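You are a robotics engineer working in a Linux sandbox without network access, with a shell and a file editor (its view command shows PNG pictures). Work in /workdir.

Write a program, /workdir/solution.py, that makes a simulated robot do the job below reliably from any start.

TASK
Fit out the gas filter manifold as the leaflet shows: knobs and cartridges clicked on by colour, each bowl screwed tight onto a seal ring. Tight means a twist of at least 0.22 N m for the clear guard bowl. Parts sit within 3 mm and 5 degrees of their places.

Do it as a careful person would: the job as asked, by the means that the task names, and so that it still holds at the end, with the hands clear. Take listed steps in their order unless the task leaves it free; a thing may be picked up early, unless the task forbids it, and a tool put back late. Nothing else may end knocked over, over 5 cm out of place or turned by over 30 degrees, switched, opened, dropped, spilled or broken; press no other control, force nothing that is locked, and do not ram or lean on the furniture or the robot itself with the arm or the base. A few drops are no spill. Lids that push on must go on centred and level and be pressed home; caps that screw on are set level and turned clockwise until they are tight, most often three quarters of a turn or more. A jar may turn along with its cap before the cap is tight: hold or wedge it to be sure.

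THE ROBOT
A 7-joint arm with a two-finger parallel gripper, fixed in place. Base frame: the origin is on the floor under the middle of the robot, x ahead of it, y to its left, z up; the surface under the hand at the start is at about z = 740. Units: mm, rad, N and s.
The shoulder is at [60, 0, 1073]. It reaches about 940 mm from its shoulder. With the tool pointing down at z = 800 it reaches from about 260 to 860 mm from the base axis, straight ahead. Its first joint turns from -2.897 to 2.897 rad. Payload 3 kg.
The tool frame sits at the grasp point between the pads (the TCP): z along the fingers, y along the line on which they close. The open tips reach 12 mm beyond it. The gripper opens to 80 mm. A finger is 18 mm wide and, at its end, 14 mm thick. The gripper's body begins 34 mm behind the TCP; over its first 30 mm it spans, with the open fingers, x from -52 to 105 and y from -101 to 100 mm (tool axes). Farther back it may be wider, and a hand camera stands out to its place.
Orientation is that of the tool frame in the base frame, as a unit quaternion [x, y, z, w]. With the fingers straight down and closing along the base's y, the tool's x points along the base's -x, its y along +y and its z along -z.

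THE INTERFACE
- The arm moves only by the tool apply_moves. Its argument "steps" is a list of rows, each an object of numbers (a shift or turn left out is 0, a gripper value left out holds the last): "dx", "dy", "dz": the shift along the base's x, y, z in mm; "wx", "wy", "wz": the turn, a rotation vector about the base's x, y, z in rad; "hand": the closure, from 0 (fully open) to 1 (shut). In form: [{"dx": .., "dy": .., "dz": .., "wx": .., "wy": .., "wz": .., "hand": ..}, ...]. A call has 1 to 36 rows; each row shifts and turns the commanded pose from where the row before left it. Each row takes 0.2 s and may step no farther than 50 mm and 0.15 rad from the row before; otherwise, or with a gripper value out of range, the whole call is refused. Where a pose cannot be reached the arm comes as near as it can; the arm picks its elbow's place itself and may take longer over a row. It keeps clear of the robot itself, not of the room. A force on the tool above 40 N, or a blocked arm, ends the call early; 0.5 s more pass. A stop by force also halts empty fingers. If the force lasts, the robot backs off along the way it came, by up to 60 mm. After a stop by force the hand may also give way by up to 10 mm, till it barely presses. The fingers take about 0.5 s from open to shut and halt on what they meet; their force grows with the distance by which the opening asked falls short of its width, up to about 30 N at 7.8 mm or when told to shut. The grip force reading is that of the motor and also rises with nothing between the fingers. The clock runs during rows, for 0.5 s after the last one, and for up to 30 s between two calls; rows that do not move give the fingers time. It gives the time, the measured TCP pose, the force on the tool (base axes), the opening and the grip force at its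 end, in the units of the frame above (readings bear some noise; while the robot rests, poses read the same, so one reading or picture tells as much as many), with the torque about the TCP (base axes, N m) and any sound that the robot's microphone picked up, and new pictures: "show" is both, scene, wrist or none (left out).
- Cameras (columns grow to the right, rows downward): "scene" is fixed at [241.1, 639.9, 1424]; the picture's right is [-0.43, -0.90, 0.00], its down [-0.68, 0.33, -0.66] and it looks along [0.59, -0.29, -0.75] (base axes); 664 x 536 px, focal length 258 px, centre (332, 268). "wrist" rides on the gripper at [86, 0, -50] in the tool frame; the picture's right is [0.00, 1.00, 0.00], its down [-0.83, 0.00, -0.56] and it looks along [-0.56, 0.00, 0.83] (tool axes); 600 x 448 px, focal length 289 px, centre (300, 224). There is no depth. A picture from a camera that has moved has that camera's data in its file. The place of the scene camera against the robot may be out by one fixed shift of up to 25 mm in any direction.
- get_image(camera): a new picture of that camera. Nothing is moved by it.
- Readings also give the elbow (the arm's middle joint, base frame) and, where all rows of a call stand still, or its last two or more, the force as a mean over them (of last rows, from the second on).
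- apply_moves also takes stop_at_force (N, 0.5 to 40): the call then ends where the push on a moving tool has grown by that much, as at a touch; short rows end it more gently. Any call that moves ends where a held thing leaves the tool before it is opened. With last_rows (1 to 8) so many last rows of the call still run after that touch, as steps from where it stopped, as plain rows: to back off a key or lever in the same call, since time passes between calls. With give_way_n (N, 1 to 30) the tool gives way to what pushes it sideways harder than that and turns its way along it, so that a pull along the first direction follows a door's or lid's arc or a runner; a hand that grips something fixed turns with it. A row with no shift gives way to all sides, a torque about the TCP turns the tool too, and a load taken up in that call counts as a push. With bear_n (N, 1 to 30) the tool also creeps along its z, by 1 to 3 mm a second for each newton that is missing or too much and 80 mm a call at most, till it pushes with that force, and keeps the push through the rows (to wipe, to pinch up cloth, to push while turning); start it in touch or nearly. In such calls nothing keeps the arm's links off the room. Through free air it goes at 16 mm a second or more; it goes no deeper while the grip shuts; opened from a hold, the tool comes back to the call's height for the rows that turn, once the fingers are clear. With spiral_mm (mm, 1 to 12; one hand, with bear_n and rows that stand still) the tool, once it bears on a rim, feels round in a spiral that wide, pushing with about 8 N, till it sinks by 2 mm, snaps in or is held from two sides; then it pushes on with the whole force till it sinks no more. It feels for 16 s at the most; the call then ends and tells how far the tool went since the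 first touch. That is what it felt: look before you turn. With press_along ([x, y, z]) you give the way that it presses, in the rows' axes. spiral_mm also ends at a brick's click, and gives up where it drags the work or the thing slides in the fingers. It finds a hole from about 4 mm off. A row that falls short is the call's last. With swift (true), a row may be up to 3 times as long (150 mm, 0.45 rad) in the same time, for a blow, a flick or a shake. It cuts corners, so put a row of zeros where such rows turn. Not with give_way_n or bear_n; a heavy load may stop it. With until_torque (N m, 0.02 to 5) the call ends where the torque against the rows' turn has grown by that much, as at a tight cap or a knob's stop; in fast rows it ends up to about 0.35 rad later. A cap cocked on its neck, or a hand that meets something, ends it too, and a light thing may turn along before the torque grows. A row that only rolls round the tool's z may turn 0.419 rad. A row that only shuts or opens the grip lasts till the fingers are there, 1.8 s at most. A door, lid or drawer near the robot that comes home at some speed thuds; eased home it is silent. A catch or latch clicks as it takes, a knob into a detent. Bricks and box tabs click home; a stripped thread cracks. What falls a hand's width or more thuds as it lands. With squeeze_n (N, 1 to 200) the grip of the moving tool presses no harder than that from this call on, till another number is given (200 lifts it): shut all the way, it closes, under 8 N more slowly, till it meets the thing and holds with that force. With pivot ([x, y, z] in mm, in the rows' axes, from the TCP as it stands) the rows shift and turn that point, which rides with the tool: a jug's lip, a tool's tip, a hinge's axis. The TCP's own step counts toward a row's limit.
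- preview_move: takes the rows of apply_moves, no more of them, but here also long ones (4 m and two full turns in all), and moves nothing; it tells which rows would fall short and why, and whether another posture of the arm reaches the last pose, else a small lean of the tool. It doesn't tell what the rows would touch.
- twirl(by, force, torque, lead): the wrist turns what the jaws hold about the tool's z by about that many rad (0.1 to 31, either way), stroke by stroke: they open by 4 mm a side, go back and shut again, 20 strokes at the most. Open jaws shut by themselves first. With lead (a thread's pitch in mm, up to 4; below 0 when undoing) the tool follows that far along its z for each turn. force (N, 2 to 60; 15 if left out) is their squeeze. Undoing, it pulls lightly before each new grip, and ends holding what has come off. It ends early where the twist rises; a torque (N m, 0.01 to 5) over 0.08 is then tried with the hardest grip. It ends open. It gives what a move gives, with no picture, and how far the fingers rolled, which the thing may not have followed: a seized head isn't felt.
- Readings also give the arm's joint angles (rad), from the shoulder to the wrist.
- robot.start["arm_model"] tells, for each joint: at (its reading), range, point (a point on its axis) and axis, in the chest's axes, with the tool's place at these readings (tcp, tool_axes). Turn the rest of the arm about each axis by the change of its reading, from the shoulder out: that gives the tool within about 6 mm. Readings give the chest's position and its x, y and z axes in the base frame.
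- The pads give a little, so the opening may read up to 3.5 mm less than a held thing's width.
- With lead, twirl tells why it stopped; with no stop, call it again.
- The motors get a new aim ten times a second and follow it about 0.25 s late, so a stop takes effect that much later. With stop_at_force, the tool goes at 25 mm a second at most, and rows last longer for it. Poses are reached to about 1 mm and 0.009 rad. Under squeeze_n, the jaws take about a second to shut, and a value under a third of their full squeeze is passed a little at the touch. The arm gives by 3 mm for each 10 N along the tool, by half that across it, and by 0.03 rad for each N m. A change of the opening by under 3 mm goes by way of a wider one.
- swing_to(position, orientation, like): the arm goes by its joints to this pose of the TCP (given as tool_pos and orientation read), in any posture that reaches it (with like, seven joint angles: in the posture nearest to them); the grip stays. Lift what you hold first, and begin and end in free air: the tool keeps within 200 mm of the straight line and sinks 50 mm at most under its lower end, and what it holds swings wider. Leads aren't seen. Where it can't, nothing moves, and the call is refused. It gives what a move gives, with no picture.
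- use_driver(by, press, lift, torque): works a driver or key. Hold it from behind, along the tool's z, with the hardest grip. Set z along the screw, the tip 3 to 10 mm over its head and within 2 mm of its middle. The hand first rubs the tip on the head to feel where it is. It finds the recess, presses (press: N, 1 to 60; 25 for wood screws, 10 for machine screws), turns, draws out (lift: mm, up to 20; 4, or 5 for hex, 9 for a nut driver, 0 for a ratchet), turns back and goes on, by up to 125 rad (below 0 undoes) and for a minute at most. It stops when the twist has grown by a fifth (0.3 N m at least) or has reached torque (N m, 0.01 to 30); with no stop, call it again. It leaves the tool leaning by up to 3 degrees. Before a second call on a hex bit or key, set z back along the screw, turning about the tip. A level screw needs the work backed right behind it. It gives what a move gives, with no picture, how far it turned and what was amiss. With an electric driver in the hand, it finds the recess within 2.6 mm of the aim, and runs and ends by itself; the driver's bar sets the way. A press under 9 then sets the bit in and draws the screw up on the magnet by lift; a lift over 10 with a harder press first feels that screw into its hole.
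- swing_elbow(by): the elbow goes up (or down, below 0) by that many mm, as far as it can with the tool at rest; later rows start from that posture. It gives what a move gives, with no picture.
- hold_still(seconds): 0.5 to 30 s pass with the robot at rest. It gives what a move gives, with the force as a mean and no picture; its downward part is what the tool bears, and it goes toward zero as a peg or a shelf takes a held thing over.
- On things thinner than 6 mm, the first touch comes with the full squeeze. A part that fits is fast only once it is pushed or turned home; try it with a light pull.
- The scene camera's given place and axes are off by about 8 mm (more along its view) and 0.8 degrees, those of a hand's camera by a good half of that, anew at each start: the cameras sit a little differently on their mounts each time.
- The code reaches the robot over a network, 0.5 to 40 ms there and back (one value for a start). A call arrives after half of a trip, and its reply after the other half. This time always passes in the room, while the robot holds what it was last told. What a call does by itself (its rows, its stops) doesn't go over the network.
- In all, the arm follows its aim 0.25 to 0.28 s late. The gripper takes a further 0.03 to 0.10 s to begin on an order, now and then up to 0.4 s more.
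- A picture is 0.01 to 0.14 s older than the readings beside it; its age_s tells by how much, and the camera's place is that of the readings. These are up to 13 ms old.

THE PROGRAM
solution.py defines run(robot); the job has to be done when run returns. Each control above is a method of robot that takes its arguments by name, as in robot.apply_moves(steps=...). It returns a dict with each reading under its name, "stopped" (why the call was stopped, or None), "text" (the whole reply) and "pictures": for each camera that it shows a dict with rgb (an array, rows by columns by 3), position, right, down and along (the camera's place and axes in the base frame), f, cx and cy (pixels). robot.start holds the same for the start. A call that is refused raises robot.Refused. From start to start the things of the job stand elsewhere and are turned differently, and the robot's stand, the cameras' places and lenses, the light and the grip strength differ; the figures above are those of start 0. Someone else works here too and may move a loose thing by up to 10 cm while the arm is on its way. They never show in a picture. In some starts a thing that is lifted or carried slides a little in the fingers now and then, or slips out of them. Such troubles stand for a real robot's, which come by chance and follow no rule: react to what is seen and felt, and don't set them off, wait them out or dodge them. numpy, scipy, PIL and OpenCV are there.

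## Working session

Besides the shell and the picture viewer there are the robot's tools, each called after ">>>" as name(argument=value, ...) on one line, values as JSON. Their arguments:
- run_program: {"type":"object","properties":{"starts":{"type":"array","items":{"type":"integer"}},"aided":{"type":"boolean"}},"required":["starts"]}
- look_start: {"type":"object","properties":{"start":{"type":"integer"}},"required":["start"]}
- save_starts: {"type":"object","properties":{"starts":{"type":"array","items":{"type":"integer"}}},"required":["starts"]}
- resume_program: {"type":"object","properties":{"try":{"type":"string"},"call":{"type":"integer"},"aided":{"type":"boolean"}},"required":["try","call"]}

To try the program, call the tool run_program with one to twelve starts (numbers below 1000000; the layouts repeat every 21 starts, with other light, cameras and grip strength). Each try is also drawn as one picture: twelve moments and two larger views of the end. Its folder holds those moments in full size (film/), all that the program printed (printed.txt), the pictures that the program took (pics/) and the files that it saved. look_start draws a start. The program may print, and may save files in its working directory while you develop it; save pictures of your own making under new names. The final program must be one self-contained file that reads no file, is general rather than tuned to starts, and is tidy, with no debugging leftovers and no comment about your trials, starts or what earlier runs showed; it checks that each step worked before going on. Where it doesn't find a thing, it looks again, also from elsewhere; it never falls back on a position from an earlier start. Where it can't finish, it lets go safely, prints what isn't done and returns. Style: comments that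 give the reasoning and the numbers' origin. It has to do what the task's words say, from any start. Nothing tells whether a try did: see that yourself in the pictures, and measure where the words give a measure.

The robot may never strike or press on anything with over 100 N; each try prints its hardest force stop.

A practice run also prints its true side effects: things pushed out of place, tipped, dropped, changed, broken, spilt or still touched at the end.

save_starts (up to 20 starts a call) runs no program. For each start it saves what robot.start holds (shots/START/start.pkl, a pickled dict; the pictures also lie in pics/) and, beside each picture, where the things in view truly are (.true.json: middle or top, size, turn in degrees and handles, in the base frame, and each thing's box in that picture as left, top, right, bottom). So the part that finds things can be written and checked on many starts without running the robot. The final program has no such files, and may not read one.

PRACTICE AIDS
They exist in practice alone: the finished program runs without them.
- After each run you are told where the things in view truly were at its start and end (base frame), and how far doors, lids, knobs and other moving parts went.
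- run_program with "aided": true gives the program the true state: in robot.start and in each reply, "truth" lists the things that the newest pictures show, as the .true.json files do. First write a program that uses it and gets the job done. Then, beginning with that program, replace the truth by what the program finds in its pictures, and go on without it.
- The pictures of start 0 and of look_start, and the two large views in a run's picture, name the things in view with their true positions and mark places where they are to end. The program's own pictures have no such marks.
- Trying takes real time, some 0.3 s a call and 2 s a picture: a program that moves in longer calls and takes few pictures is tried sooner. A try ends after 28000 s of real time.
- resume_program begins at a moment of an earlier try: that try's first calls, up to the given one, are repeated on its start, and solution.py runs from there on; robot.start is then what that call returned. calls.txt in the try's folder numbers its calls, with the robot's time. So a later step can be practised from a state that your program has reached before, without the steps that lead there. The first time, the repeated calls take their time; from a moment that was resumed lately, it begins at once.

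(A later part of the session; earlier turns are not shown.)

```bash
cd /workdir; cat runs/042_start182/notes.txt | cut -c1-220 | head -120; cat src/7_hand.py
```

```text
[  17    699] calibration shares [68.0, 70.0, 78.0, 81.0, 72.0]
[  42    726] INSPECT cartridge 4 True [0.5, 0.69, 0.53]
[  42    726] INSPECT cartridge 4 True [0.52, 0.75, 0.48]
[  42    726]   like blue cartridge 0.92
[  42    726] INSPECT knob 4 True [0.51, 0.63, 0.46]
[  42    726] INSPECT knob 4 True [0.45, 0.63, 0.42]
[  42    726] INSPECT knob 4 True [0.48, 0.61, 0.47]
[  42    726] INSPECT ring 4 True []
[  42    726] INSPECT ring 4 True []
[  42    726] INSPECT ring 4 True []
[  42    726]   like bowl 0.84
[  42    726]   like bowl 0.78
[  42    726]   like bowl 0.81
[  42    726] SURVEY 12 mount [-1.5, 0.2, -1.2] [4.8, -3.0, 1.7] ['blue cartridge:89']
[  54    746]   manifold moved [0.1, -0.1, 0.0] share [84.0, 84.0]
[  54    746] INSPECT knob 4 True [0.41, 0.65, 0.36]
[  54    746] INSPECT knob 4 True [0.39, 0.65, 0.36]
[  54    746] INSPECT knob 4 True [0.45, 0.64, 0.36]
[  54    746] INSPECT cartridge 4 True [0.49, 0.73, 0.51]
[  54    746] INSPECT cartridge 4 True [0.5, 0.78, 0.45]
[  54    746] INSPECT ring 4 True []
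[  66    761]   manifold moved [-0.1, 0.1, 0.0] share [86.0, 88.0]
[  66    761] INSPECT knob 4 True [0.42, 0.65, 0.36]
[  66    761] INSPECT knob 4 True [0.38, 0.64, 0.33]
[  66    761] INSPECT knob 4 True [0.44, 0.64, 0.36]
[  66    761] INSPECT cartridge 4 True [0.49, 0.72, 0.51]
[  66    761] INSPECT cartridge 4 True [0.49, 0.78, 0.44]
[  66    761] INSPECT ring 4 True []
[  66    761] HUNT [237.0, -152.0, 14.0] ['blue cartridge']
[  78    777]   like blue cartridge 0.95
[  78    777]  found blue cartridge [237.0, -153.0, 12.0] False missing 0
[  78    777] STROKE blue cartridge behind 20.21 z 27.35 lean 0.40 len 80.00
[  88    800] HUNT [237.0, -153.0, 12.0] ['blue cartridge']
[  96    813] swing
[ 104    823]   like blue cartridge 0.96
[ 104    823]  found blue cartridge [158.0, -167.0, 12.0] False missing 0
[ 104    823] PICK blue cartridge [158.0, -167.0, 12.0] slant -90 skew 0.00 [0.0, 0.0, 47.0] [0.0, 0.0, 3.0] R729 out-0.0 sd0.0 roll-1.3
[ 108    832]   like blue cartridge 0.95
[ 108    832]   flip cartridge 1 home 0.95 short 0.71
[ 110    838]   like blue cartridge 0.86
[ 113    844]  gripped w 24.90 grip [-47.4, -0.0, 1.8]
[ 113    844] GOAL lay [125.0, -197.0, 13.0] 90
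[ 117    853]   held blue cartridge w 24.60 slide 0.00
[ 119    855]   held blue cartridge w 24.60 slide 0.00
[ 120    859] stop apply_moves stopped in row 13: the force on the tool changed by as much as was ask [0.1, 0.4, -0.1] z 756.20
[ 122    862] HUNT [127.0, -196.0, 14.0] ['blue cartridge']
[ 135    878]   like blue cartridge 0.93
[ 135    878]  found blue cartridge [127.0, -197.0, 12.0] False missing 0
[ 135    878] PICK blue cartridge [127.0, -197.0, 12.0] slant 45 skew 0.00 [0.0, 0.0, 82.0] [0.0, 0.0, 7.0] R696 out0.1 sd0.8 roll-1.6
[ 139    886]   like blue cartridge 0.95
[ 139    886]   flip cartridge 1 home 0.95 short 0.68
[ 141    892]   like blue cartridge 0.94
[ 146    900]  gripped w 25.30 grip [57.3, -0.0, 64.9]
[ 146    900] GOAL stand [125.0, -197.0, 47.0] 0
[ 151    911] swing
[ 153    913]   held blue cartridge w 25.30 slide 0.00
[ 155    915]   held blue cartridge w 25.30 slide 0.00
[ 156    919] stop apply_moves stopped in row 15: the force on the tool changed by as much as was ask [0.2, 0.0, 0.2] z 826.50
[ 158    922] PICK blue cartridge [125.0, -198.0, 47.0] slant 0 skew 0.00 [0.0, 0.0, 82.0] [0.0, 0.0, 3.0] R699 out0.0 sd0.0 roll-0.1
[ 163    928]   like blue cartridge 0.71
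[ 163    928]   flip cartridge 1 home 0.71 short 0.57
[ 166    933]   like blue cartridge 0.77
[ 171    941]  gripped w 24.90 grip [0.5, 0.0, 85.5]
[ 171    941] GOAL stand [125.0, -197.0, 47.0] 0
[ 175    944]   held blue cartridge w 24.90 slide 0.00
[ 178    947]   held blue cartridge w 24.90 slide 0.00
[ 179    951] stop apply_moves stopped in row 14: the force on the tool changed by as much as was ask [0.1, -0.2, -0.1] z 825.40
[ 181    954] PICK blue cartridge [124.0, -197.0, 47.0] slant 0 skew 0.00 [0.0, 0.0, 82.0] [0.0, 0.0, 3.0] R698 out0.0 sd0.0 roll-0.1
[ 186    958]   like blue cartridge 0.71
[ 186    958]   flip cartridge 1 home 0.71 short 0.57
[ 189    963]   like blue cartridge 0.77
[ 194    971]  gripped w 25.10 grip [-0.4, -0.0, 85.1]
[ 194    971] GOAL stand [125.0, -197.0, 47.0] 0
[ 198    974]   held blue cartridge w 25.10 slide 0.00
[ 200    976]   held blue cartridge w 25.10 slide 0.00
[ 201    980] stop apply_moves stopped in row 14: the force on the tool changed by as much as was ask [0.3, 0.2, 0.7] z 825.10
[ 203    982] PICK blue cartridge [126.0, -197.0, 47.0] slant 0 skew 0.00 [0.0, 0.0, 82.0] [0.0, 0.0, 3.0] R700 out0.0 sd0.0 roll-0.1
[ 208    987]   like blue cartridge 0.73
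[ 208    987]   flip cartridge 1 home 0.73 short 0.58
[ 211    992]   like blue cartridge 0.75
[ 220   1003]  gripped w 25.10 grip [0.5, 0.0, 83.5]
[ 220   1003] GOAL stand [125.0, -197.0, 47.0] 0
[ 224   1006]   held blue cartridge w 25.10 slide 0.00
[ 226   1009]   held blue cartridge w 25.10 slide 0.00
[ 227   1012] stop apply_moves stopped in row 14: the force on the tool changed by as much as was ask [0.6, -0.3, -0.2] z 823.60
[ 229   1015] PICK blue cartridge [125.0, -198.0, 47.0] slant 0 skew 0.00 [0.0, 0.0, 82.0] [0.0, 0.0, 3.0] R699 out0.0 sd0.0 roll-0.1
[ 234   1019]   like blue cartridge 0.73
[ 234   1019]   flip cartridge 1 home 0.73 short 0.59
[ 236   1023]   like blue cartridge 0.78
[ 240   1030]  gripped w 25.30 grip [1.1, -0.0, 85.1]
[ 240   1030] GOAL stand [125.0, -197.0, 47.0] 0
[ 244   1033]   held blue cartridge w 25.30 slide 0.00
[ 246   1035]   held blue cartridge w 25.30 slide 0.00
[ 247   1039] stop apply_moves stopped in row 15: the force on the tool changed by as much as was ask [-0.6, -0.3, -0.1] z 824.90
[ 249   1042] PICK blue cartridge [124.0, -195.0, 47.0] slant 0 skew 0.00 [0.0, 0.0, 82.0] [0.0, 0.0, 3.0] R698 out0.0 sd0.0 roll-0.1
[ 254   1046]   like blue cartridge 0.73
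[ 254   1046]   flip cartridge 1 home 0.73 short 0.59
[ 256   1050]   like blue cartridge 0.76
[ 260   1057]  gripped w 24.50 grip [1.1, -0.0, 85.2]
[ 260   1057] GOAL stand [125.0, -197.0, 47.0] 0
[ 264   1060]   held blue cartridge w 24.50 slide -13.50
[ 266   1062]   held blue cartridge w 24.50 slide 0.00
[ 267   1066] stop apply_moves stopped in row 14: the force on the tool changed by as much as was ask [0.6, 0.1, 0.6] z 838.50
[ 269   1068] PICK blue cartridge [126.0, -198.0, 47.0] slant 0 skew 0.00 [0.0, 0.0, 82.0] [0.0, 0.0, 3.0] R699 out0.0 sd0.0 roll-0.1
[ 274   1073]   like blue cartridge 0.72
[ 274   1073]   flip cartridge 1 home 0.72 short 0.58
[ 276   1076]   like blue cartridge 0.78
[ 282   1085]  gripped w 24.90 grip [0.9, 0.0, 84.7]
[ 282   1085] GOAL stand [125.0, -197.0, 47.0] 0
[ 286   1088]   held blue cartridge w 24.90 slide 0.00
[ 288   1091]   held blue cartridge w 24.90 slide 0.00
[ 289   1094] stop apply_moves stopped in row 13: the force on the tool changed by as much as was ask [0.5, 0.2, -0.3] z 824.80
[ 291   1097] PICK blue cartridge [126.0, -197.0, 47.0] slant 0 skew 0.00 [0.0, 0.0, 82.0] [0.0, 0.0, 3.0] R699 out0.0 sd0.0 roll-0.1
[ 296   1101]   like blue cartridge 0.72
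[ 296   1101]   flip cartridge 1 home 0.72 short 0.58
[ 298   1105]   like blue cartridge 0.78
[ 302   1112]  gripped w 25.20 grip [-0.0, 0.0, 86.4]
[ 302   1112] GOAL stand [125.0, -197.0, 47.0] 0
[ 306   1115]   held blue cartridge w 25.20 slide 0.00
[ 308   1118]   held blue cartridge w 25.20 slide 0.00
# ---------------------------------------------------------------------------
# Choosing grips and places that keep the hand clear
# ---------------------------------------------------------------------------

GAP = 6.5     # between an open finger and the part: twice what eye and arm may be out together
HOVER = 110   # from this far above its goal the camera has the goal in the middle of the picture
SLIDE = 24    # room below a carried part: held by its top, it may slide 22 mm before it leaves the pads
CRUISE = TABLE + 160  # over the tallest thing that may have been moved: a bowl on the manifold, at 149
FINE_SPINS = yawed(np.arange(48) * np.pi / 24)
SPINS = FINE_SPINS[::2]

# Where the pads take a part, the best first: heights along its axis, and how far beyond
# the TCP that point lies. The tips end 12.3 beyond it, so 11.7 picks a ring off the table.
HOLDS = {"knob": ((8.5, 12, 5), (6.5, 9)), "ring": ((2,), (8.3, 9.5, 11.7)),
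         "cartridge": ((82, 47, 20), (3, 7)), "bowl": ((108, 60, 30), (2, 6))}


def box_skin(low, high, step):
    points = grid(*(span(a, b, step) for a, b in zip(low, high)))
    return points[((points == low) | (points == high)).any(1)]


# Palm, its back, a plug, the camera with its bracket and the last link, as the
# scene camera shows them. Each is taken 4 mm larger, since it swings wider than the tips.
BODY = np.concatenate([box_skin(np.subtract(low, 4), np.add(high, 4), 11) for low, high in (
    ((-24, -102, -50), (24, 102, -34)), ((-32, -104, -100), (32, 104, -50)), ((-53, -22, -70), (-20, 22, -43)),
    ((70, -20, -90), (97, 20, -45)), ((25, -20, -90), (114, 20, -55)), ((-50, -95, -170), (50, 50, -100)))])
WRIST = 50 * unit(box_skin((-1, -1, -1), (1, 1, 1), 0.7))


def hand_skin(opening):
    return np.concatenate([BODY, *(box_skin(low, high, 4) for low, high in finger_boxes(opening))])


class Grip(Thing):
    """A part in the tool frame. The pads take it at point, given in its own frame; place is that in the tool's."""

    def __init__(self, shape, point, place, R):
        super().__init__(shape, place - R @ point, R)
        self.point = point

    @property
    def square(self):
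        """The part's axis once the pads have closed: along their line if they take its ends, else across it."""
        return unit(self.axis * ([0, 1, 0] if abs(self.axis[1]) > 0.8 else [1, 0, 1]))

    @property
    def skew(self):
        return angle_between(self.axis, self.square)

    @property
    def width(self):
        return self.shape.length if self.square[1] else 2 * (self.shape.radius - abs(self.point[1]))

    @property
    def opening(self):
        """A part that lies out of square needs more room between the 18 mm wide pads, and gets less of a gap."""
        return round(np.clip((self.width + 18 * np.sin(self.skew)) / np.cos(self.skew) + 5, self.width + 2 * GAP, 80))

    def closed(self, p, axis):
        """The grip on a part found at p with that axis: the pads centre it and turn it square."""
        R = turn(swing(self.axis, axis)) @ self.R
        found = Grip(self.shape, self.point, p + R @ self.point, R)
        return Grip(self.shape, self.point, found.at(*self.point) * [1, 0, 1], turn(swing(axis, found.square)) @ R)


def grips_for(shape, cramped=False):
    """The ways to hold a part, with a cost for each.

    The pads close square to the axis; the fingers may lie at any slant to it. The steps are finer
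    about 50 degrees: those slants alone both lift a lying part off the table and stand it up.
    In a cramped place any hold along the part will do, up to 3 mm from the tips' ends and
    out of square; a knob may be taken by its ends, and a ring be pinched by its rim.
    """
    grips, costs, slants = [], [], np.radians([*range(-165, 181, 15), -52.5, 52.5])
    slight, skews = slants[np.abs(slants) < 0.3], np.array([0, -0.35, 0.35])
    heights, depths = HOLDS[shape.kind]
    if not cramped:
        holds = grid(slight if shape.kind == "ring" else slants, [0], [0], heights, [0], depths)
    elif shape.kind == "ring":  # a flat pad meets its inside 14.5 mm from its middle, so a pinch is at 18
        skews = np.r_[skews, skews - np.pi / 2, skews + np.pi / 2]
        holds = np.r_[grid(slants, [0], [0], heights, [0, -5, 5], depths),
                      grid(slight, skews, [-18, 18], heights, [0], [4, *depths])]
    else:  # at 0.75 rad a bowl just fits between the open pads
        skews = np.r_[skews, np.multiply([-1, 1], np.pi / 2 if shape.kind == "knob" else 0.75)]
        holds = grid(slants, skews, [0], span(7, shape.length - 7, 20), [0], [*depths, 9.5])
    for slant, skew, side, height, across, depth in holds:
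        grip = Grip(shape, (0, side, height), (across, 0, depth), turn([0, slant, 0]) @ DOWN @ turn([skew, 0, 0]))
        if not grip.covers(BODY, 0).any():
            lever = abs(height - shape.length / 2) * abs(np.sin(slant))  # lets the weight twist it in the pads
            by_a_corner = grip.skew > 0.5 and min(height, shape.length - height) < 20  # may be squeezed out
            grips.append(grip)
            costs.append(lever / 80 + abs(skew) + 8 * by_a_corner
                         + (np.hypot(across, depth - depths[0]) + (height != heights[0])) / 10)
    return grips, np.array(costs)


class Planner:
    """Judges hand poses against a height map of everything but the part being handled.

    The hand always comes and goes straight up, so a pose that is clear has a clear way too.
    For a part in a cramped place it tries more and worse poses, and leaves the wrist less room.
    """

    def __init__(self, scene, model, part=None, cramped=False):
        self.scene, self.model, self.plan, self.part, self.cramped = scene, model, scene.plan, part, cramped
        self.things = scene.relief([scene.manifold, *scene.boards, *scene.others(part)])
        self.heights = np.maximum(self.things, scene.heaps)
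        # Sideways room: 2 mm is needed and 6 is welcome; 14 is kept while carrying, and 30 in fast moves.
        self.widened = {room: cv2.dilate(self.heights, self.plan.disc(room)) for room in (2, 6, 14, 30)}

    def depths(self, skin, p, R, room):
        """How deep each point of a skin lies in the widened map, for rows of poses."""
        points = p[:, None] + skin @ R.transpose(0, 2, 1)
        return self.widened[room][self.plan.cells(points)] - points[..., 2]

    def wrist_depth(self, q):
        joints = self.model.forward(q)[0]
        balls = np.stack([(joints[:, 3] + 2 * joints[:, 5]) / 3, joints[:, 5], joints[:, 6]], 1)
        points = (balls[:, :, None] + WRIST).reshape(len(q), -1, 3)
        return (self.widened[30][self.plan.cells(points)] - points[..., 2]).max(1) + (3 if self.cramped else 25)

    def profile(self, corners, skin, room, floor=TABLE):
        """The path through corners in polar form, raised in one hump till the skin has that room all round."""
        path = np.concatenate([np.linspace(a, b, 60) for a, b in zip(corners, corners[1:])])
        p, R = self.model.pose(path)
        rise = np.max([self.depths(skin, p, R, room).max(1) + max(room, SLIDE),
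                       self.wrist_depth(self.model.solve(p, R)[0]),
                       floor - p[:, 2] - (R[:, 2] @ skin.T).min(1)], 0)
        z = ndimage.maximum_filter1d(p[:, 2] + np.maximum(rise, 0), 5, mode="nearest")
        path[:, 2] = np.minimum(np.maximum.accumulate(z), np.maximum.accumulate(z[::-1])[::-1])
        return path

    def ways(self, first, last, skin):
        """Yields paths between polar poses, the best first; the arm is drawn in only if it must be.

        An empty hand cruises high if it can. A part is carried low, round its neighbours
        rather than over them, so that it would neither fall far nor off the table.
        """
        drawn_in = [[end[0], 500, max(end[2], TABLE + 200), 0, 0, end[5]] for end in (first, last)]
        if self.part:
            start, R = self.model.pose(first)
            asides = start + 120 * SPINS[::2, 0]  # a little over half the palm's width
            asides = asides[distance_to(~self.scene.table, self.plan)[self.plan.cells(asides)] > 100]
            routes = [(first, last)] + [(first, self.model.polar(p, R, -first[5]), last) for p in asides]
            yield from sorted((self.profile(route, skin, 14) for route in routes), key=self.carrying_cost)[:4]
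        for floor in (TABLE,) if self.part else (CRUISE, TABLE):
            for route in ((first, last), (first, *drawn_in, last)):
                yield self.profile(route, skin, 30, floor)

    def carrying_cost(self, path):
        """The mean height, with 25 mm of way counted as one more, and a strained arm as many."""
        p, R = self.model.pose(path)
        strain = np.minimum(self.model.solve(p[::6], R[::6])[1], 3)
        return p[:, 2].mean() + norm(np.diff(p[:, :2], axis=0)).sum() / 25 + 30 * strain.max()

    def judge(self, p, R, opening, drop):
        """Cost of rows of hand poses. drop: how far above its pose the fingers may be stopped."""
        skin = hand_skin(opening)
        sunk = self.depths(skin, p, R, 2).max(1)
        cost, free = np.full(len(p), np.inf), sunk < drop
        if free.any():
            p, R = p[free], R[free]
            q, strain = self.model.solve(p, R)
            crowded = sum(np.sqrt(np.sum(self.depths(skin, p, R, room) > 3, 1)) for room in (6, 14))
            cost[free] = (strain + self.model.solve(p + HOVER * UP, R)[1] + np.where(self.wrist_depth(q) > 0, np.inf, 0)
                          + crowded / 10 + 0.1 * np.maximum(sunk[free] + 2 - max(drop, 0), 0)
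                          + 2 * (1 + R[:, 2, 2]) + 3 * np.abs(R[:, 2, 1]) + 0.1 * np.abs(q[:, 6]))
            for failed_p, failed_R in self.scene.failures:
                cost[free] += 2 * ((norm(p - failed_p) < 15) & (norm(rotvec(R @ failed_R.T)) < 0.4))
        return cost

    def reach(self, grips, p, R, drop):
        """For each grip (rows) and each pose of the part (columns): the least cost, and the tool's axes for it."""
        grip_p, grip_R = np.array([grip.p for grip in grips]), np.array([grip.R.T for grip in grips])
        # At 1 rad of lean the palm has come lower than the tips. The pads close within 15 degrees
        # of level, or at worst 30, where the lower finger meets the table beside a lying part.
        spins, bank = (FINE_SPINS, 0.51) if self.cramped else (SPINS, 0.27)
        tool_R = (R[:, None] @ spins) @ grip_R[:, None, None]
        tool_p = p[:, None] - np.einsum("gksij,gj->gksi", tool_R, grip_p)
        sensible = (tool_R[..., 2, 2] < -np.cos(1.0)) & (np.abs(tool_R[..., 2, 1]) < bank)
        cost, openings = np.full(sensible.shape, np.inf), np.array([grip.opening for grip in grips])
        for opening in set(openings):
            tried = np.argwhere(sensible & (openings == opening)[:, None, None])
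            for first in range(0, len(tried), 400):
                some = tuple(tried[first:first + 400].T)
                cost[some] = self.judge(tool_p[some], tool_R[some], opening, drop)
        best = cost.argmin(2)[..., None, None, None]
        return cost.min(2), np.take_along_axis(tool_R, best, 2)[:, :, 0]

    def spots(self):
        """Up to three roomy places on the bare table, half way out, where the arm is nimblest."""
        room = distance_to((self.heights > TABLE) | ~self.scene.bare, self.plan)
        points = self.plan.points(np.indices(room.shape).transpose(1, 2, 0))
        radius = norm(points - self.model.shoulder[:2])
        merit = np.minimum(room, 110) - 0.25 * np.abs(radius - 500) - 0.12 * norm(points - self.scene.manifold.p[:2])
        merit[(room < self.part.shape.length / 2 + 25) | (radius > 700)] = -np.inf
        spots = []
        while len(spots) < 3 and np.isfinite(merit.max()):
            spots.append(np.r_[points[np.unravel_index(merit.argmax(), merit.shape)], TABLE])
            merit[norm(points - spots[-1][:2]) < 70] = -np.inf
        return np.reshape(spots, (-1, 3))

    def rests(self, spots, tilt):
        """Poses of the part on the spots, tipped by that angle toward each of twelve sides."""
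        shape = self.part.shape
        axes = np.tile(SPINS[::2 if tilt else 24] @ [np.sin(tilt), 0, np.cos(tilt)], (len(spots), 1))
        p = np.repeat(spots, 12 if tilt else 1, 0) - shape.length / 2 * axes
        p[:, 2] += TABLE - lowest(shape, p, axes)
        return p, frame_along(axes)

    def stands(self, grips, spots):
        """Poses, costs and tool axes for standing the part up. The squat ones right themselves if let go tipped."""
        tilts = {"knob": (0, 0.3, 0.55), "ring": (0, 0.3, 0.6, 1.35)}.get(self.part.shape.kind, (0,))
        p, R = map(np.concatenate, zip(*(self.rests(spots, tilt) for tilt in tilts)))
        cost, tool = self.reach(grips, p, R, 5)
        return p, R, cost + 4 * angle_between(R[:, :, 2], UP), tool

    def goals(self, grips, seat):
        """Yields where the part can go, the best first: a name, its poses, and costs and tool axes by grip."""
        if seat:
            cost, tool = self.reach(grips, seat.p[None], seat.R[None], 3)
            slant = np.array([[angle_between(grip.axis, -UP)] for grip in grips])
            yield "seat", seat.p[None], seat.R[None], cost + 4 * slant, tool
        spots = self.spots()
        yield "stand", *self.stands(grips, spots)
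        if self.part.shape.kind == "ring":
            return
        # Last, it is laid so that the next grip can stand it up. From head down the hand may not turn
        # it all the way, and lets it go 0.3 rad short, to fall flat; or first takes it to where there is room.
        flat = self.rests(spots, np.pi / 2)
        next_grips = [grip for grip in grips_for(self.part.shape)[0] if angle_between(grip.axis, -UP) < 1.4]
        onward = self.stands(next_grips, spots[:1])[2].min(1, initial=np.inf, keepdims=True)
        onward = (self.reach(next_grips, *flat, -0.8)[0] + onward).min(0)
        for poses in (flat, self.rests(spots, np.pi / 2 + 0.3), self.rests(spots, np.pi)):
            cost, tool = self.reach(grips, *poses, 3)
            yield "lay", *poses, cost + onward, tool

    def turning_cost(self, grip, R):
        """The closing pads are to swing a part away from what it lies against, and not into it."""
        p = self.part.p - R @ grip.p
        before, after = (np.mean(self.depths(held.skin(4), p[None], R[None], 2) > 3)
                         for held in (grip, grip.closed(grip.p, grip.axis)))
        return 40 * max(after - before, 0)

    def choose_grip(self, seat):
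        """The grip and the tool's axes that bring the part furthest toward its seat, or None."""
        part = self.part
        grips, costs = grips_for(part.shape, self.cramped)
        cost, tool = self.reach(grips, part.p[None], frame_along(part.axis)[None], -0.8)
        costs, possible = costs + cost[:, 0], np.flatnonzero(np.isfinite(cost[:, 0]))
        if not len(possible):
            return None
        if self.cramped:  # any free spot is a gain
            best = min(possible, key=lambda k: costs[k] + self.turning_cost(grips[k], tool[k, 0]))
            return grips[best], tool[best, 0]
        for *_, onward, _ in self.goals([grips[k] for k in possible], seat if part.standing else None):
            total = costs[possible] + onward.min(1, initial=np.inf)
            if np.isfinite(total.min()):
                best = possible[total.argmin()]
                return grips[best], tool[best, 0]
        return None

    def ways_out(self):
        """Yields level shifts that give the part more room or bring it nearer, the best first; none into a thing."""
        part, cells = self.part, self.plan.cells
        walls = (self.heights > lowest(part.shape, part.p, part.axis) + 5) | ~self.scene.table
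        room = np.minimum(distance_to(walls, self.plan), 110)  # half the palm's width is enough
        headings = SPINS[::2] @ frame_along(part.axis)[:, 1]
        headings = headings[np.abs(headings @ part.axis) * part.shape.length < 20]  # a long part only rolls
        ways = np.concatenate([length * headings for length in (80, 50, 25)])
        gains = (room[cells(part.middle + ways)] - room[cells(part.middle)]
                 + 0.25 * ways @ unit(self.model.shoulder - part.middle))
        for way in ways[np.argsort(-gains)[:np.sum(gains > 10)]]:
            swept = part.skin(6)[:, None] + np.outer(span(6, norm(way), 4), unit(way))
            if (self.things[cells(swept)] < swept[..., 2] + 3).all():
                yield way

    def choose_stroke(self, opening):
        """The hand's pose and its way, by which the tips rake a low part out of a corner; or None.

        They go behind it if they can, else onto its back, which rolls it out a little.
        A heap is here taken to rise from the table, as the leaflet does: the hand feels its way down.
        """
        part, scene = self.part, self.scene
        half = part.middle[2] - lowest(part.shape, part.p, part.axis)
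        heights = np.maximum(self.things, np.minimum(scene.heaps, TABLE + 2 * scene.into_heap))
        for room in (2, 30):  # the rooms that the hand and the wrist must keep
            self.widened[room] = cv2.dilate(heights, self.plan.disc(room))
        # back: how far behind the part's middle the tips' leading edge lands, as a share of its radius.
        lean, spin, back = grid(span(0, 0.8, 0.1), [0, np.pi], [1.25, 0.85, 0.55, 0.3]).T
        up = half * np.sqrt(np.maximum(1 - back ** 2, 0))
        for way in self.ways_out() if half < 30 else ():  # a taller part would meet the palm
            leaning = yawed(np.arctan2(way[1], way[0])) @ turn(np.outer(lean, [0, 1, 0]))
            edge = part.middle - np.outer(back * part.shape.radius, unit(way)) + np.outer(up, UP)
            p, R = edge - leaning @ [9.5, 0, -TIPS], leaning @ yawed(spin) @ DOWN
            cost = sum(self.judge(p + share * way, R, opening, 0) for share in (0, 0.5, 1)) - 30 * back
            if np.isfinite(cost).any():
                return p[cost.argmin()], R[cost.argmin()], way
        return None

    def choose_goal(self, grip, seat):
        """For the grip as it is: the goal's name, the part's pose there and the tool's axes."""
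        for name, p, R, cost, tool in self.goals([grip], seat):
            if np.isfinite(cost).any():
                best = cost[0].argmin()
                return name, Thing(grip.shape, p[best], R[best]), tool[0, best]
        # No way of resting suits this hold: with the fingers straight down, the part is let go as it hangs.
        spots = self.spots() + (max(grip.skin(4)[:, 2].max(), TIPS) + 1) * UP
        p, R = np.repeat(spots, len(SPINS), 0), np.tile(SPINS @ DOWN, (len(spots), 1, 1))
        cost = self.judge(p, R, grip.opening, 0)
        if not np.isfinite(cost).any():
            raise Trouble(f"there is no place to put the {self.part}")
        p, R = p[cost.argmin()], R[cost.argmin()]
        return "lay", Thing(grip.shape, p + R @ grip.p, R @ grip.R), R
```

```bash
cd /workdir; cat src/6_scene.py; cat lib.py; cat dev_spy.py
```

```text
# ---------------------------------------------------------------------------
# What is where on the table
# ---------------------------------------------------------------------------

# The least likeness, from three sides or more, that tells a part from its look-alikes: an empty
# pedestal or a board's dark edge from a ring, a coloured disc from a knob. Long parts hide one another more.
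PLAIN = {"knob": 0.65, "ring": 0.62, "cartridge": 0.5, "bowl": 0.5}
# The size of the coloured or black piece by which a part is spotted, and whether that is
# a level hoop. A ring that leans is spotted as a blob, blurred till its hole has closed.
BLOBS = {"knob": [(20, False)], "ring": [(39, True), (56, False)], "cartridge": [(20, False)], "bowl": [(30, False)]}


def distance_to(mask, plan):
    return cv2.distanceTransform(np.uint8(~mask), cv2.DIST_L2, 5) * plan.cell


class Scene:
    """The manifold, the boards and the parts, and a height map of all that the hand could hit."""

    def __init__(self, manifold_, random):
        self.manifold, self.random = manifold_, random
        self.plan = Plan(manifold_.p, 760, 2)
        self.boards, self.parts = [], []
        self.failures = []             # hand poses that did not work out
        self.table = self.bare = None  # the cells of the table top, and those with nothing on them
        self.heaps = TABLE + 130       # heights of other things; till they are mapped, a bowl may stand anywhere
        self.into_heap = None          # how far each cell lies inside such a thing

    def others(self, part):
        return [other for other in self.parts if other is not part]

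    def loose(self):
        return [part for part in self.parts if not part.seat]

    def free_seats(self, kind):
        """The places, by colour and in the manifold's frame, that still lack a part of this kind."""
        seats = {colour: (SEATS[kind][0], y, SEATS[kind][1]) for colour, y in STATIONS.items()}
        return {colour: seat for colour, seat in seats.items() if all(part.seat != seat for part in self.parts)}

    def move_fitted(self):
        """Fitted parts go along with the manifold."""
        for part in self.parts:
            if part.seat:
                part.p, part.R = self.manifold.at(*part.seat), self.manifold.R

    def in_the_way(self, part):
        """On the manifold, or lying so near its ports that the palm will not pass the fitted cartridges."""
        spine = part.p + np.outer([0, 0.5, 1], part.shape.length * part.axis)
        x, y, _ = ((spine - self.manifold.p) @ self.manifold.R).T
        over = (np.abs(x) < 58 + part.shape.radius) & (np.abs(y) < 135 + part.shape.radius)
        return over.any() or (not part.standing and np.hypot(x[1] - PORT_ROW, max(abs(y[1]) - 88, 0)) < 150)

    def likeness(self, thing, views):
        return likeness(thing.shape, thing.p[None], thing.R[None], views, 2.5, [self.manifold, *self.others(thing)])[0]

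    def seems_reversed(self, part, views):
        """A knob or cartridge has much the same outline either way up; its white dot or label tells."""
        if not part.shape.colour:
            return False
        p, R = np.array([part.p, part.at(0, 0, part.shape.length)]), np.array([part.R, part.R @ DOWN])
        held, reversed_ = likeness(part.shape, p, R, views, 2.5, self.others(part))
        return reversed_ > held + 0.06

    def is_home(self, part, views):
        """Whether the pictures show a part at its seat, and not short of it."""
        others = [other for other in self.others(part) if not other.seat or norm((other.p - part.p)[:2]) > 5]
        if part.shape.kind != "ring":
            # An empty seat has a likeness of up to 0.23; a part, if it is allowed its slight lean, of 0.53 or more.
            R = turn(grid([0, -0.04, 0.04], [0, -0.04, 0.04], [0])) @ part.R
            low, home, high = (likeness(part.shape, np.tile(part.p + z * UP, (len(R), 1)), R, views, 2, others).max()
                               for z in (-SHORT, 0, SHORT))
            return home > max(low, high, 0.42)
        # A ring's boss hides its far side. So its near side must be black, and no spot
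        # over the boss's rim black from all sides, as it is where the ring has caught.
        sides = yawed(np.arange(24) * np.pi / 12)[:, 0]
        seat = part.p + 19.3 * sides + 2.5 * UP
        over = np.concatenate([part.p + radius * sides + z * UP for radius, z in grid([14, 16, 18], [13, 15])])
        near = []
        for view in views:
            hidden = np.any([other.hides(seat, view.eye) for other in others], 0)
            near += list(view.black(seat)[view.sees(seat) & ~hidden & (sides @ unit(view.eye - part.p) > 0.15)])
        caught = np.all([view.black(over) | ~view.sees(over) for view in views], 0)
        return len(near) > 8 and np.mean(near) > 0.75 and caught.sum() < 6

    def map_table(self, views):
        """Finds the boards, the table's extent, and whatever else stands on it."""
        plan = self.plan
        bare = np.sort([view.on_plane(view.bare * view.open, plan, TABLE) for view in views], 0)
        bare = ndimage.binary_opening(bare[-1] / 2 + bare[-2] / 2 > 110, plan.disc(4))
        patches, _ = ndimage.label(bare)
        bare = patches == 1 + np.argmax(np.bincount(patches[bare] - 1))
        hull = cv2.convexHull(np.argwhere(bare)[:, ::-1].astype(np.int32))
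        self.table = cv2.fillConvexPoly(np.zeros(bare.shape, np.uint8), hull, 1) > 0
        self.boards = self.find_boards(views, self.table & ~bare)
        known = self.ground() > TABLE
        # Anything wider than a part is a heap: the leaflet, a tub. A heap is taken as 85 mm
        # high at its edge (a tub's wall) and as steep as the leaflet, up to the leaflet's top.
        strange = self.table & ~bare & (distance_to(known, plan) > 6)
        heaps = distance_to(distance_to(~strange, plan) > 32, plan) < 34
        self.into_heap = distance_to(self.table & ~heaps, plan) * heaps
        self.heaps = TABLE + heaps * np.minimum(85 + 2 * self.into_heap, 275)
        self.bare = bare

    def find_boards(self, views, covered):
        """The two wide, dark patches; the one beyond the manifold's blue end carries the rings."""
        plan = self.plan
        dark, count = sum(view.on_plane(np.float32(np.dstack([
            (view.maps[SHADES.index("black")] > FULL * 1.2) & view.open, view.open])), plan, TABLE + 10)
            for view in views).transpose(2, 0, 1)
        patch = cv2.blur(np.float32(covered & (dark > 0.5 * count)), (int(170 / plan.cell),) * 2)
        shape, boards = board(0, 0, 0), []
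        while len(boards) < 2 and patch.max() > 0.4:
            cell = np.unravel_index(cv2.GaussianBlur(patch, (0, 0), 10).argmax(), patch.shape)
            patch[norm(np.indices(patch.shape).T - cell).T * plan.cell < 220] = 0
            seed = np.r_[plan.points(np.array(cell)), TABLE]
            near = sorted(views, key=lambda view: norm(view.eye - seed))[:5]
            R = np.tile(yawed(span(-1.5, 1.5, 0.06)) @ self.manifold.R, (12, 1, 1))
            p = seed + self.random.normal(size=(len(R), 3)) * [8, 8, 0]
            _, p, R = climb(lambda p, R, reach: likeness(shape, p, R, near, 2 * reach),
                            p, R, np.zeros(3), [8, 8, 0, 0, 0, 0.05], self.random)
            with_rings = (p - self.manifold.p) @ self.manifold.R[:, 1] > 0
            boards.append(Thing(board(-38, 20, 18) if with_rings else board(42, 3, 19), p, R))
            fit(boards[-1], near, leeway([5, 5, 0], [0, 0, 0.03]))
        return boards

    def taken(self, shape, middle):
        """Whether a known part leaves no room there for one of this shape. A ring may hang round a knob."""
        return any(part.covers(middle, 5) for part in self.parts if {shape.kind, part.shape.kind} != {"ring", "knob"})

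    def fallen_on_seats(self, shape, views):
        """Yields parts that have dropped onto their own seats, where they blend in with what is under them."""
        for colour, seat in self.free_seats(shape.kind).items():
            for rise in (0,) if shape.kind == "ring" else (0, SHORT) if shape.colour == colour else ():
                part = Thing(shape, self.manifold.at(*seat) + rise * UP, self.manifold.R, None if rise else seat)
                part.standing, near = True, nearest_views(part.p, views)[:4]
                if len(near) > 2 and not self.taken(shape, part.middle) and self.is_home(part, near):
                    yield part

    def find_parts(self, shape, count, views):
        """Adds up to so many parts of a shape, the plainest first."""
        for part in list(self.fallen_on_seats(shape, views))[:count]:
            self.parts.append(part)
            count -= 1
        plan = Plan(self.manifold.p, 700, 5)
        cells = self.plan.cells(plan.points(np.indices((plan.size,) * 2).transpose(1, 2, 0)))
        floor = np.where(self.table & (self.into_heap < 25), self.ground(), np.inf)[cells]
        heights = TABLE + np.arange(2, 140 if shape.length > 50 else 70, plan.cell)
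        found = []
        for size, hollow in BLOBS[shape.kind]:
            enough = len(found) + count + 7
            for seed in seeds(views, shape.colour or "black", plan, heights, size, floor, hollow):
                plain = [part for value, part in found if value > 0.7 and not self.taken(shape, part.middle)]
                if len(plain) >= count or len(found) > enough:
                    break
                if not self.taken(shape, seed) and not any(part.covers(seed, 5) for part in plain):
                    found.append(search_part(shape, seed, views, self.random))
        for value, part in sorted(found, key=lambda pair: -pair[0]):
            if count and value > 0.55 and not self.taken(shape, part.middle):
                self.refine(part, views)
                seeing = nearest_views(part.middle, views)
                if len(seeing) > 2 and self.likeness(part, seeing) > PLAIN[shape.kind]:
                    self.parts.append(part)
                    count -= 1

    def refine(self, part, views):
        """Fits a loose part to the pictures that show it. One that stands takes the height of its support."""
        shape, others = part.shape, [self.manifold, *self.others(part)]
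        views = [view for view in views if view.sees(part.middle)] or views
        if part.standing:
            foot = part.p + (shape.radius - 3) * yawed(span(0, 6, 0.3))[:, 0]
            support = np.sort(self.ground()[self.plan.cells(foot)])[-6]  # the highest level under a quarter of its rim
            if abs(part.p[2] - support) > 4:
                fit(part, views, leeway(3, 0), others)
            if abs(part.p[2] - support) <= 4:
                part.p[2] = support
            else:  # on the manifold it may hang on a stem, a nipple or a thread; elsewhere it leans on something
                part.standing = self.in_the_way(part)
        if part.standing:
            fit(part, views, leeway([3, 3, 0], 0), others)
        else:
            fit(part, views, leeway(3, min(0.2, 6 / shape.length)), others, UP * shape.length / 2)
            part.p[2] += max(TABLE - 1.5 - lowest(shape, part.p, part.axis), 0)  # a bowl's cap is 1.5 thinner

    def ground(self):
        return self.relief([self.manifold, *self.boards])

    def relief(self, things):
        """Height map of the things."""
        heights = np.full((self.plan.size,) * 2, TABLE, np.float32)
        for thing in things:
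            for x, half_x, half_y, top in thing.shape.slabs:
                points = grid(x + span(-half_x, half_x, 1.3), span(-half_y, half_y, 1.3), [top])
                points = thing.p + points @ thing.R.T
                np.maximum.at(heights, self.plan.cells(points), points[:, 2])
            for x, y, low, high, radius in thing.shape.drums:
                points = thing.p + ([x, y, 0] + drum_skin(low, high, radius, 1.3)) @ thing.R.T
                np.maximum.at(heights, self.plan.cells(points), points[:, 2])
        return heights


# dev: loads src into one namespace
import glob
exec(compile(''.join(open(f).read() for f in sorted(glob.glob('/workdir/src/[0-9]*.py'))),'/workdir/_all.py','exec'))
open('/workdir/_all.py','w').write(''.join(open(f).read() for f in sorted(glob.glob('/workdir/src/[0-9]*.py'))))
from data import logs,load
from sheet import sheet
import time,sys,pickle
np.set_printoptions(precision=2,suppress=True,linewidth=200)
class FakeArm:
    def __init__(s,o): s.p=np.array(o['tool_pos'],float); s.R=Rotation.from_quat(o['orientation']).as_matrix(); s.width=o['gripper_width']
def mkview(o,mount): return View(o['pictures']['wrist'],FakeArm(o),mount)
def overlay(view,things,zoom=1,centre=None,half=None):
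    im=view.rgb.copy(); im[~view.open]=im[~view.open]//2+np.uint8([60,0,60])
    x0=y0=0
    if centre is not None:
        c=view.project(centre); x0=int(np.clip(c[0]-half,0,600-2*half)); y0=int(np.clip(c[1]-half,0,448-2*half)); im=im[y0:y0+2*half,x0:x0+2*half]
    im=cv2.resize(im,None,fx=zoom,fy=zoom,interpolation=cv2.INTER_CUBIC)
    for t in things:
        P,N,S=t.shape.outline(t.p[None],t.R[None],view.eye)
        for u in view.project(P[0][S[0]]):
            u=(u-[x0,y0]+.5)*zoom-.5
            if abs(u).max()<5000: cv2.circle(im,tuple(np.int32(np.round(u*16))),int(16*(0.7 if zoom<2 else 1.3)),(255,255,0) if t.shape.kind!='manifold' else (255,0,255),-1,cv2.LINE_AA,4)
    return im[::-1,::-1]
MK={'knob':lambda c:knob(c),'cartridge':lambda c:cartridge(c),'bowl':lambda c:bowl(),'ring':lambda c:ring(),'manifold':lambda c:manifold()}
def unsnap(name):
    D=pickle.load(open(f'/workdir/v/snap_{name}.pkl','rb'))
    def th(t):
        shape=MK[t['kind']](t['colour']) if t['kind']!='board' else board(t['drums'][0][0],t['drums'][0][4],t['drums'][0][3])
        q=Thing(shape,t['p'],t['R'],t['seat']); q.standing=t['standing']; return q
    S=Scene(th(D['manifold']),np.random.default_rng(0)); S.plan.corner=D['corner']; S.boards=[th(b) for b in D['boards']]; S.parts=[th(q) for q in D['parts']]; S.failures=D['failures']
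    for k,v in D['maps'].items(): setattr(S,k,v)
    S.slopes=TABLE+np.minimum(2*S.into_heap,275)
    return S,D['mount']


# ---- development logging ----
import pickle, traceback, time
LOG=[]; NOTES=[]; STATE={'truth':None,'t':0,'n':0}
def strip(r):
    r=dict(r); r['pictures']={k:{a:b for a,b in v.items() if a!='rgb'} for k,v in r.get('pictures',{}).items()}; return r
def say(*a):
    line=f"[{STATE['n']:4d} {STATE['t']:6.0f}] "+' '.join(str(np.round(x,1).tolist()) if isinstance(x,np.ndarray) else f'{x:.2f}' if isinstance(x,float) else str(x) for x in a)
    NOTES.append(line)
    if STATE.get('echo'): _print(line)
_print=print
def print(*a):
    say('PRINT',*a)
    if not STATE.get('echo') and str(a[0]).startswith(('Giving','Done')): _print(*a)
class Spy:
    def __init__(s,robot): s.r=robot; s.start=robot.start; s.Refused=robot.Refused; LOG.append(('start',{},strip(robot.start)))
    def __getattr__(s,name):
        def call(**k):
            try: r=getattr(s.r,name)(**k)
            except s.r.Refused as e:
                LOG.append((name,k,str(e))); say('REFUSED',name,str(e)[:200]); raise
            LOG.append((name,k,strip(r))); STATE['n']=len(LOG)-1; STATE['t']=r.get('t',STATE['t']); STATE['w']=r.get('gripper_width',STATE.get('w'))
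            if r.get('pictures') and 'truth' in r: STATE['truth']=r['truth']
            if r.get('heard'): say('heard',r['heard'])
            if r.get('stopped') and name!='preview_move': say('stop',name,r['stopped'][:70],np.array(r['contact_force']),'z',float(r['tool_pos'][2]))
            if name=='twirl': say('twirl',r.get('fingers rolled'),r.get('strokes'),np.array(r['tool_pos']),r['ft_torque'])
            if name=='swing_to': say('swing')
            if 'would fall short' in r: say('short',str(r['would fall short'])[:150])
            return r
        return call
def truth_of(q):
    c=[t for t in STATE['truth'] or [] if t['name'].endswith(q.shape.kind) and (q.shape.colour is None or t['name'].startswith(q.shape.colour))]
    if not c: return ['(no truth)'] if STATE['truth'] else []
    mid=q.middle if q.shape.kind!='manifold' else q.at(0,0,24)
    t=min(c,key=lambda t:norm(mid-t['centre']))
    return ['err',mid-t['centre'],'tilt',round(float(np.degrees(np.arccos(np.clip(q.axis[2],-1,1)))),1),'/',t['tilt']]
def wrap(cls,name,before=None,after=None):
    f=getattr(cls,name)
    def g(s,*a,**k):
        if before: before(s,*a,**k)
        r=f(s,*a,**k)
        if after: after(s,r,*a,**k)
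        return r
    setattr(cls,name,g)
def pol(j,p,R):
    o=j.arm.model.polar(p,R); return f"R{o[1]:.0f} out{-o[4]:.1f} sd{o[3]:.1f} roll{o[5]:.1f}"
def mf(j,p): return np.round((p-j.scene.manifold.p)@j.scene.manifold.R)
wrap(Job,'survey',after=lambda j,r:say('SURVEY',len(j.scene.parts),'mount',j.mount[:3],j.mount[3:]*1000,[f'{q}:{np.degrees(np.arccos(np.clip(q.axis[2],-1,1))):.0f}' for q in j.scene.parts if not q.standing]))
wrap(Job,'pick',before=lambda j,q,g,R:say('PICK',q,mf(j,q.middle),'slant',round(np.degrees(np.arctan2(-g.axis[0],-g.axis[2]))),'skew',float(g.axis[1]),np.array(g.point,float),g.at(*g.point),pol(j,q.p-R@g.p,R)),
     after=lambda j,r,q,g,R:say(' gripped w',float(j.arm.width),'grip',j.grip.p))
wrap(Job,'hunt',before=lambda j,p:say('HUNT',mf(j,p),[str(Thing(s,0,0)) for s,c in j.missing()]),after=lambda j,r,p:say(' found',j.scene.parts[-1],mf(j,j.scene.parts[-1].middle),j.scene.parts[-1].standing,*truth_of(j.scene.parts[-1]),'missing',len(j.missing())))
wrap(Scene,'likeness',after=lambda s,r,q,v:say('  like',q,float(r),*truth_of(q)))
wrap(Planner,'choose_goal',after=lambda s,r,g,seat:say('GOAL',r[0],np.round((r[1].middle-s.scene.manifold.p)@s.scene.manifold.R),round(float(np.degrees(np.arccos(np.clip(r[1].axis[2],-1,1)))))))
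_hold=search_hold
def search_hold(g,arm,v):
    m0,a0=g.middle,g.axis; r=_hold(g,arm,v); q=Thing(g.shape,arm.p+arm.R@g.p,arm.R@g.R)
    say('  held',q,'w',float(STATE['w']),'slide',float((arm.R@(g.middle-m0))[2]),*(['ASKEW',arm.R@(g.middle-m0),round(float(np.degrees(angle_between(a0,g.axis))))] if r else []),*truth_of(q)); return r
wrap(Job,'measure_manifold',before=lambda j,v:STATE.update(m=j.scene.manifold.p.copy(),shares=[]),after=lambda j,r,v:say('  manifold moved',j.scene.manifold.p-STATE['m'],'share',np.round(np.array(STATE['shares'])*100),*truth_of(j.scene.manifold)[:2]))
wrap(Job,'seat_part',before=lambda j,s:say('  insert miss',j.arm.p+j.arm.R@j.grip.p-s.p-(SEATS[s.shape.kind][2]+5)*UP),after=lambda j,r,s:say('SEATED',Thing(s.shape,0,0)))
wrap(Job,'press',after=lambda j,r,s,*a:say('  above',float(j.above(s)),'tips',float(j.arm.tips-s.p[2])))
wrap(Job,'feel',before=lambda j:say('FEEL'))
_fit=fit
def fit(*a,**k):
    z=a[0].p[2]; r=_fit(*a,**k)
    if len(r): STATE.setdefault('shares',[]).append(r[-1]); STATE['last']=('share',float(r[-1]),'dz',float(a[0].p[2]-z))
    if k.get('mount') is not None: say('calibration shares',np.round(r*100))
    return r
_like=likeness
def likeness(shape,p,R,views,reach,others=()):
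    r=_like(shape,p,R,views,reach,others)
    if len(p)==2: say('  flip',shape.kind,len(views),'home',float(r[0]),'short',float(r[1:].max()),*truth_of(Thing(shape,p[0],R[0])))
    if len(p)==9 and reach==2: STATE.setdefault('hs',[]).append(round(float(r.max()),2))
    return r
wrap(Scene,'is_home',before=lambda s,q,v:STATE.update(hs=[]),after=lambda s,r,q,v:(r or q in s.parts) and say('INSPECT',q.shape.kind,len(v),r,STATE['hs'],*truth_of(q)))
_run=run
def run(robot):
    t0=time.time()
    try: _run(Spy(robot))
    except Exception:
        say(traceback.format_exc()); _print(traceback.format_exc().strip().splitlines()[-1][:150])
    say('END real',time.time()-t0)
    if not STATE.get('echo'):
        pickle.dump(LOG,open('log.pkl','wb')); open('notes.txt','w').write('\n'.join(NOTES)+'\n')
```

```bash
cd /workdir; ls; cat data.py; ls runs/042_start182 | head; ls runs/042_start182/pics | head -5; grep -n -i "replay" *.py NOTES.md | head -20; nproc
```

```text
NOTES.md
__pycache__
_all.py
_replay.py
_replay2.py
base0.py
base1.py
both.sh
build.sh
cal.pkl
cal0.py
cal1.pkl
calls.py
col.py
crop2.py
crops.py
data.py
dev_spy.py
dev_survey.py
ed.py
held.py
insp.py
lay.py
lib.py
m2.py
mk_held.py
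mk_hunts.py
mk_hunts2.py
mk_samples.py
mk_scenes.py
mont.py
nt.sh
ov0.py
ov1.py
ov2.py
ov3.py
pics
replay.py
replay2.py
runs
sheet.py
shots
show_truth.py
snap.py
solution.py
src
start0
sub.py
t1.py
t_106.py
t_108.py
t_113.py
t_133.py
t_133b.py
t_133c.py
t_158.py
t_161.py
t_161b.py
t_182.py
t_186.py
t_cal.py
t_carry.py
t_cover.py
t_cover_plot.py
t_dim.py
t_drops.py
t_end.py
t_flip.py
t_ghost.py
t_ghost2.py
t_ghost3.py
t_ground.py
t_h2.py
t_held.py
t_hold.py
t_hold2.py
t_hold3.py
t_hold4.py
t_insp.py
t_insp2.py
t_insp3.py
t_insp4.py
t_insp5.py
t_insp6.py
t_insp7.py
t_inv.py
t_k48.py
t_leaf.py
t_like.py
t_map.py
t_mksnap.py
t_moved.py
t_p2.py
t_parts.py
t_plan.py
t_rake.py
t_rake2.py
t_rake3.py
t_relax.py
t_rep.py
t_rf2.py
t_rf3.py
t_ring.py
t_ring2.py
t_ringfind.py
t_row.py
t_seat.py
t_seed.py
t_show.py
t_slide.py
t_snapgrip.py
t_survey.py
t_tidy.py
t_tp.py
t_v.py
t_w.py
t_x.py
v
x_cramp.py
x_drop.py
x_ends.py
x_hang.py
x_rake.py
x_ring.py
x_tight.py
x_wind.py
import pickle,glob,numpy as np
def logs():
    fs=sorted(glob.glob('runs/009_*/log.pkl')+glob.glob('runs/011_*/log.pkl')+glob.glob('runs/012_*/log.pkl'),key=lambda f:int(f.split('start')[1].split('/')[0])%21)
    return {int(f.split('start')[1].split('/')[0])%21:f for f in fs}
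def load(k):
    L=pickle.load(open(logs()[k],'rb')); T={}
    for o in L:
        for t in o['truth']:
            if not any(u['name']==t['name'] and np.abs(np.subtract(u['centre'],t['centre'])).max()<4 for u in T.values()): T[len(T)]=t
    return L,list(T.values())
calls.txt
film
film.png
log.pkl
notes.txt
pics
printed.txt
solution.py
1001_wrist.json
1001_wrist.png
1009_wrist.json
1009_wrist.png
1011_wrist.json
crop2.py:3:from replay import rich,load_log
crops.py:3:from replay import *
held.py:3:from replay import *
held.py:11:    return replay(d,upto,echo=False,patch=patch)['HELD']
insp.py:3:from replay import rich,load_log
mk_held.py:3:from replay import load_log
mk_hunts.py:2:from replay import *
mk_hunts.py:7:    ns=replay(d,n,echo=False); j=ns['JOB']; S=j.scene
mk_hunts2.py:2:from replay2 import *
mk_hunts2.py:7:    ns=replay(d,n,echo=False); j=ns['JOB']; S=j.scene
mk_samples.py:1:# dev: replays runs with their own code and saves the state at every look
mk_samples.py:2:from replay import *
mk_samples.py:15:    ns=replay(d,10**6,echo=False,patch=PATCH)
replay.py:1:# dev: replay(rundir, upto) re-runs the program on the logged replies; returns its namespace (ns['JOB'] is the Job)
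replay.py:27:def replay(d,upto,own=True,echo=True,patch=''):
replay.py:29:    open('/workdir/_replay.py','w').write(src)
replay.py:30:    ns={}; exec(compile(src,'/workdir/_replay.py','exec'),ns); exec(patch,ns); ns['STATE']['echo']=True
replay2.py:1:# dev: replay(rundir, upto) re-runs the program on the logged replies; returns its namespace (ns['JOB'] is the Job)
replay2.py:27:def replay(d,upto,own=True,echo=True,patch=''):
replay2.py:29:    open('/workdir/_replay2.py','w').write(src)
2
```

```bash
cd /workdir; cat replay.py; cat t_182.py; ls runs/042_start182/pics | sort -n | head -8
```

```text
# dev: replay(rundir, upto) re-runs the program on the logged replies; returns its namespace (ns['JOB'] is the Job)
import pickle,glob,os,sys,numpy as np
from PIL import Image
class Stop(BaseException): pass
def load_log(d):
    L=pickle.load(open(d+'/log.pkl','rb')); fs=iter(sorted(glob.glob(d+'/pics/*_wrist.png'),key=lambda f:int(os.path.basename(f).split('_')[0])))
    for n,k,r in L:
        if isinstance(r,dict) and 'wrist' in r['pictures']: r['pictures']['wrist']['file']=next(fs)
    return L
def rich(r):
    r=dict(r)
    if 'wrist' in r['pictures']:
        p=dict(r['pictures']['wrist']); p['rgb']=np.array(Image.open(p['file']).convert('RGB')); r['pictures']={'wrist':p}
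    return r
class Fake:
    class Refused(Exception): pass
    def __init__(s,L,upto): s.L,s.i,s.upto=L,0,upto; s.start=rich(L[0][2])
    def __getattr__(s,name):
        def call(**k):
            s.i+=1
            if s.i>s.upto or s.i>=len(s.L): raise Stop
            n,_,r=s.L[s.i]
            if n!=name: print('DIVERGED at',s.i,n,name); raise Stop
            if isinstance(r,str): raise s.Refused(r)
            return rich(r)
        return call
def replay(d,upto,own=True,echo=True,patch=''):
    src=open(d+'/solution.py').read() if own else ''.join(open(f).read() for f in sorted(glob.glob('/workdir/src/[0-9]*.py'))+['/workdir/dev_spy.py'])
    open('/workdir/_replay.py','w').write(src)
    ns={}; exec(compile(src,'/workdir/_replay.py','exec'),ns); exec(patch,ns); ns['STATE']['echo']=True
    if not echo: ns['_print']=lambda *a:None
    ns['wrap'](ns['Job'],'run',before=lambda j:ns.update(JOB=j))
    try: ns['run'](Fake(load_log(d),upto))
    except Stop: pass
    return ns
from lib import *
K=Kinematics(pickle.load(open('shots/133/start.pkl','rb')))
S,mount=unsnap('182')
q=[p for p in S.loose() if p.shape.kind=='cartridge' and p.shape.colour=='blue'][-1]
print([(str(p),p.seat is not None) for p in S.parts])
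print(q.middle,q.axis)
base=S.heaps.copy()
for off,slope in ((85,2),(60,2),(40,2),(20,2),(0,2),(0,3),(0,1.5)):
    S.heaps=TABLE+(S.into_heap>0)*np.minimum(off+slope*S.into_heap,275)
    for cr in (False,True):
        c=Planner(S,K,q,cr).choose_grip(None)
        print(off,slope,cr,None if not c else (c[0].point,c[0].axis,c[0].opening,c[1][:,2],c[1][:,1]))
im=np.uint8(np.clip(base-TABLE,0,255)); im=np.dstack([im,np.uint8(S.bare*80),np.uint8(np.clip((S.relief([S.manifold,*S.boards,*S.parts])-TABLE)*5,0,255))])
from PIL import Image
Image.fromarray(im[::-1,::-1]).save('/tmp/h182.png')
497_wrist.json
497_wrist.png
499_wrist.json
499_wrist.png
502_wrist.json
502_wrist.png
505_wrist.json
505_wrist.png
```

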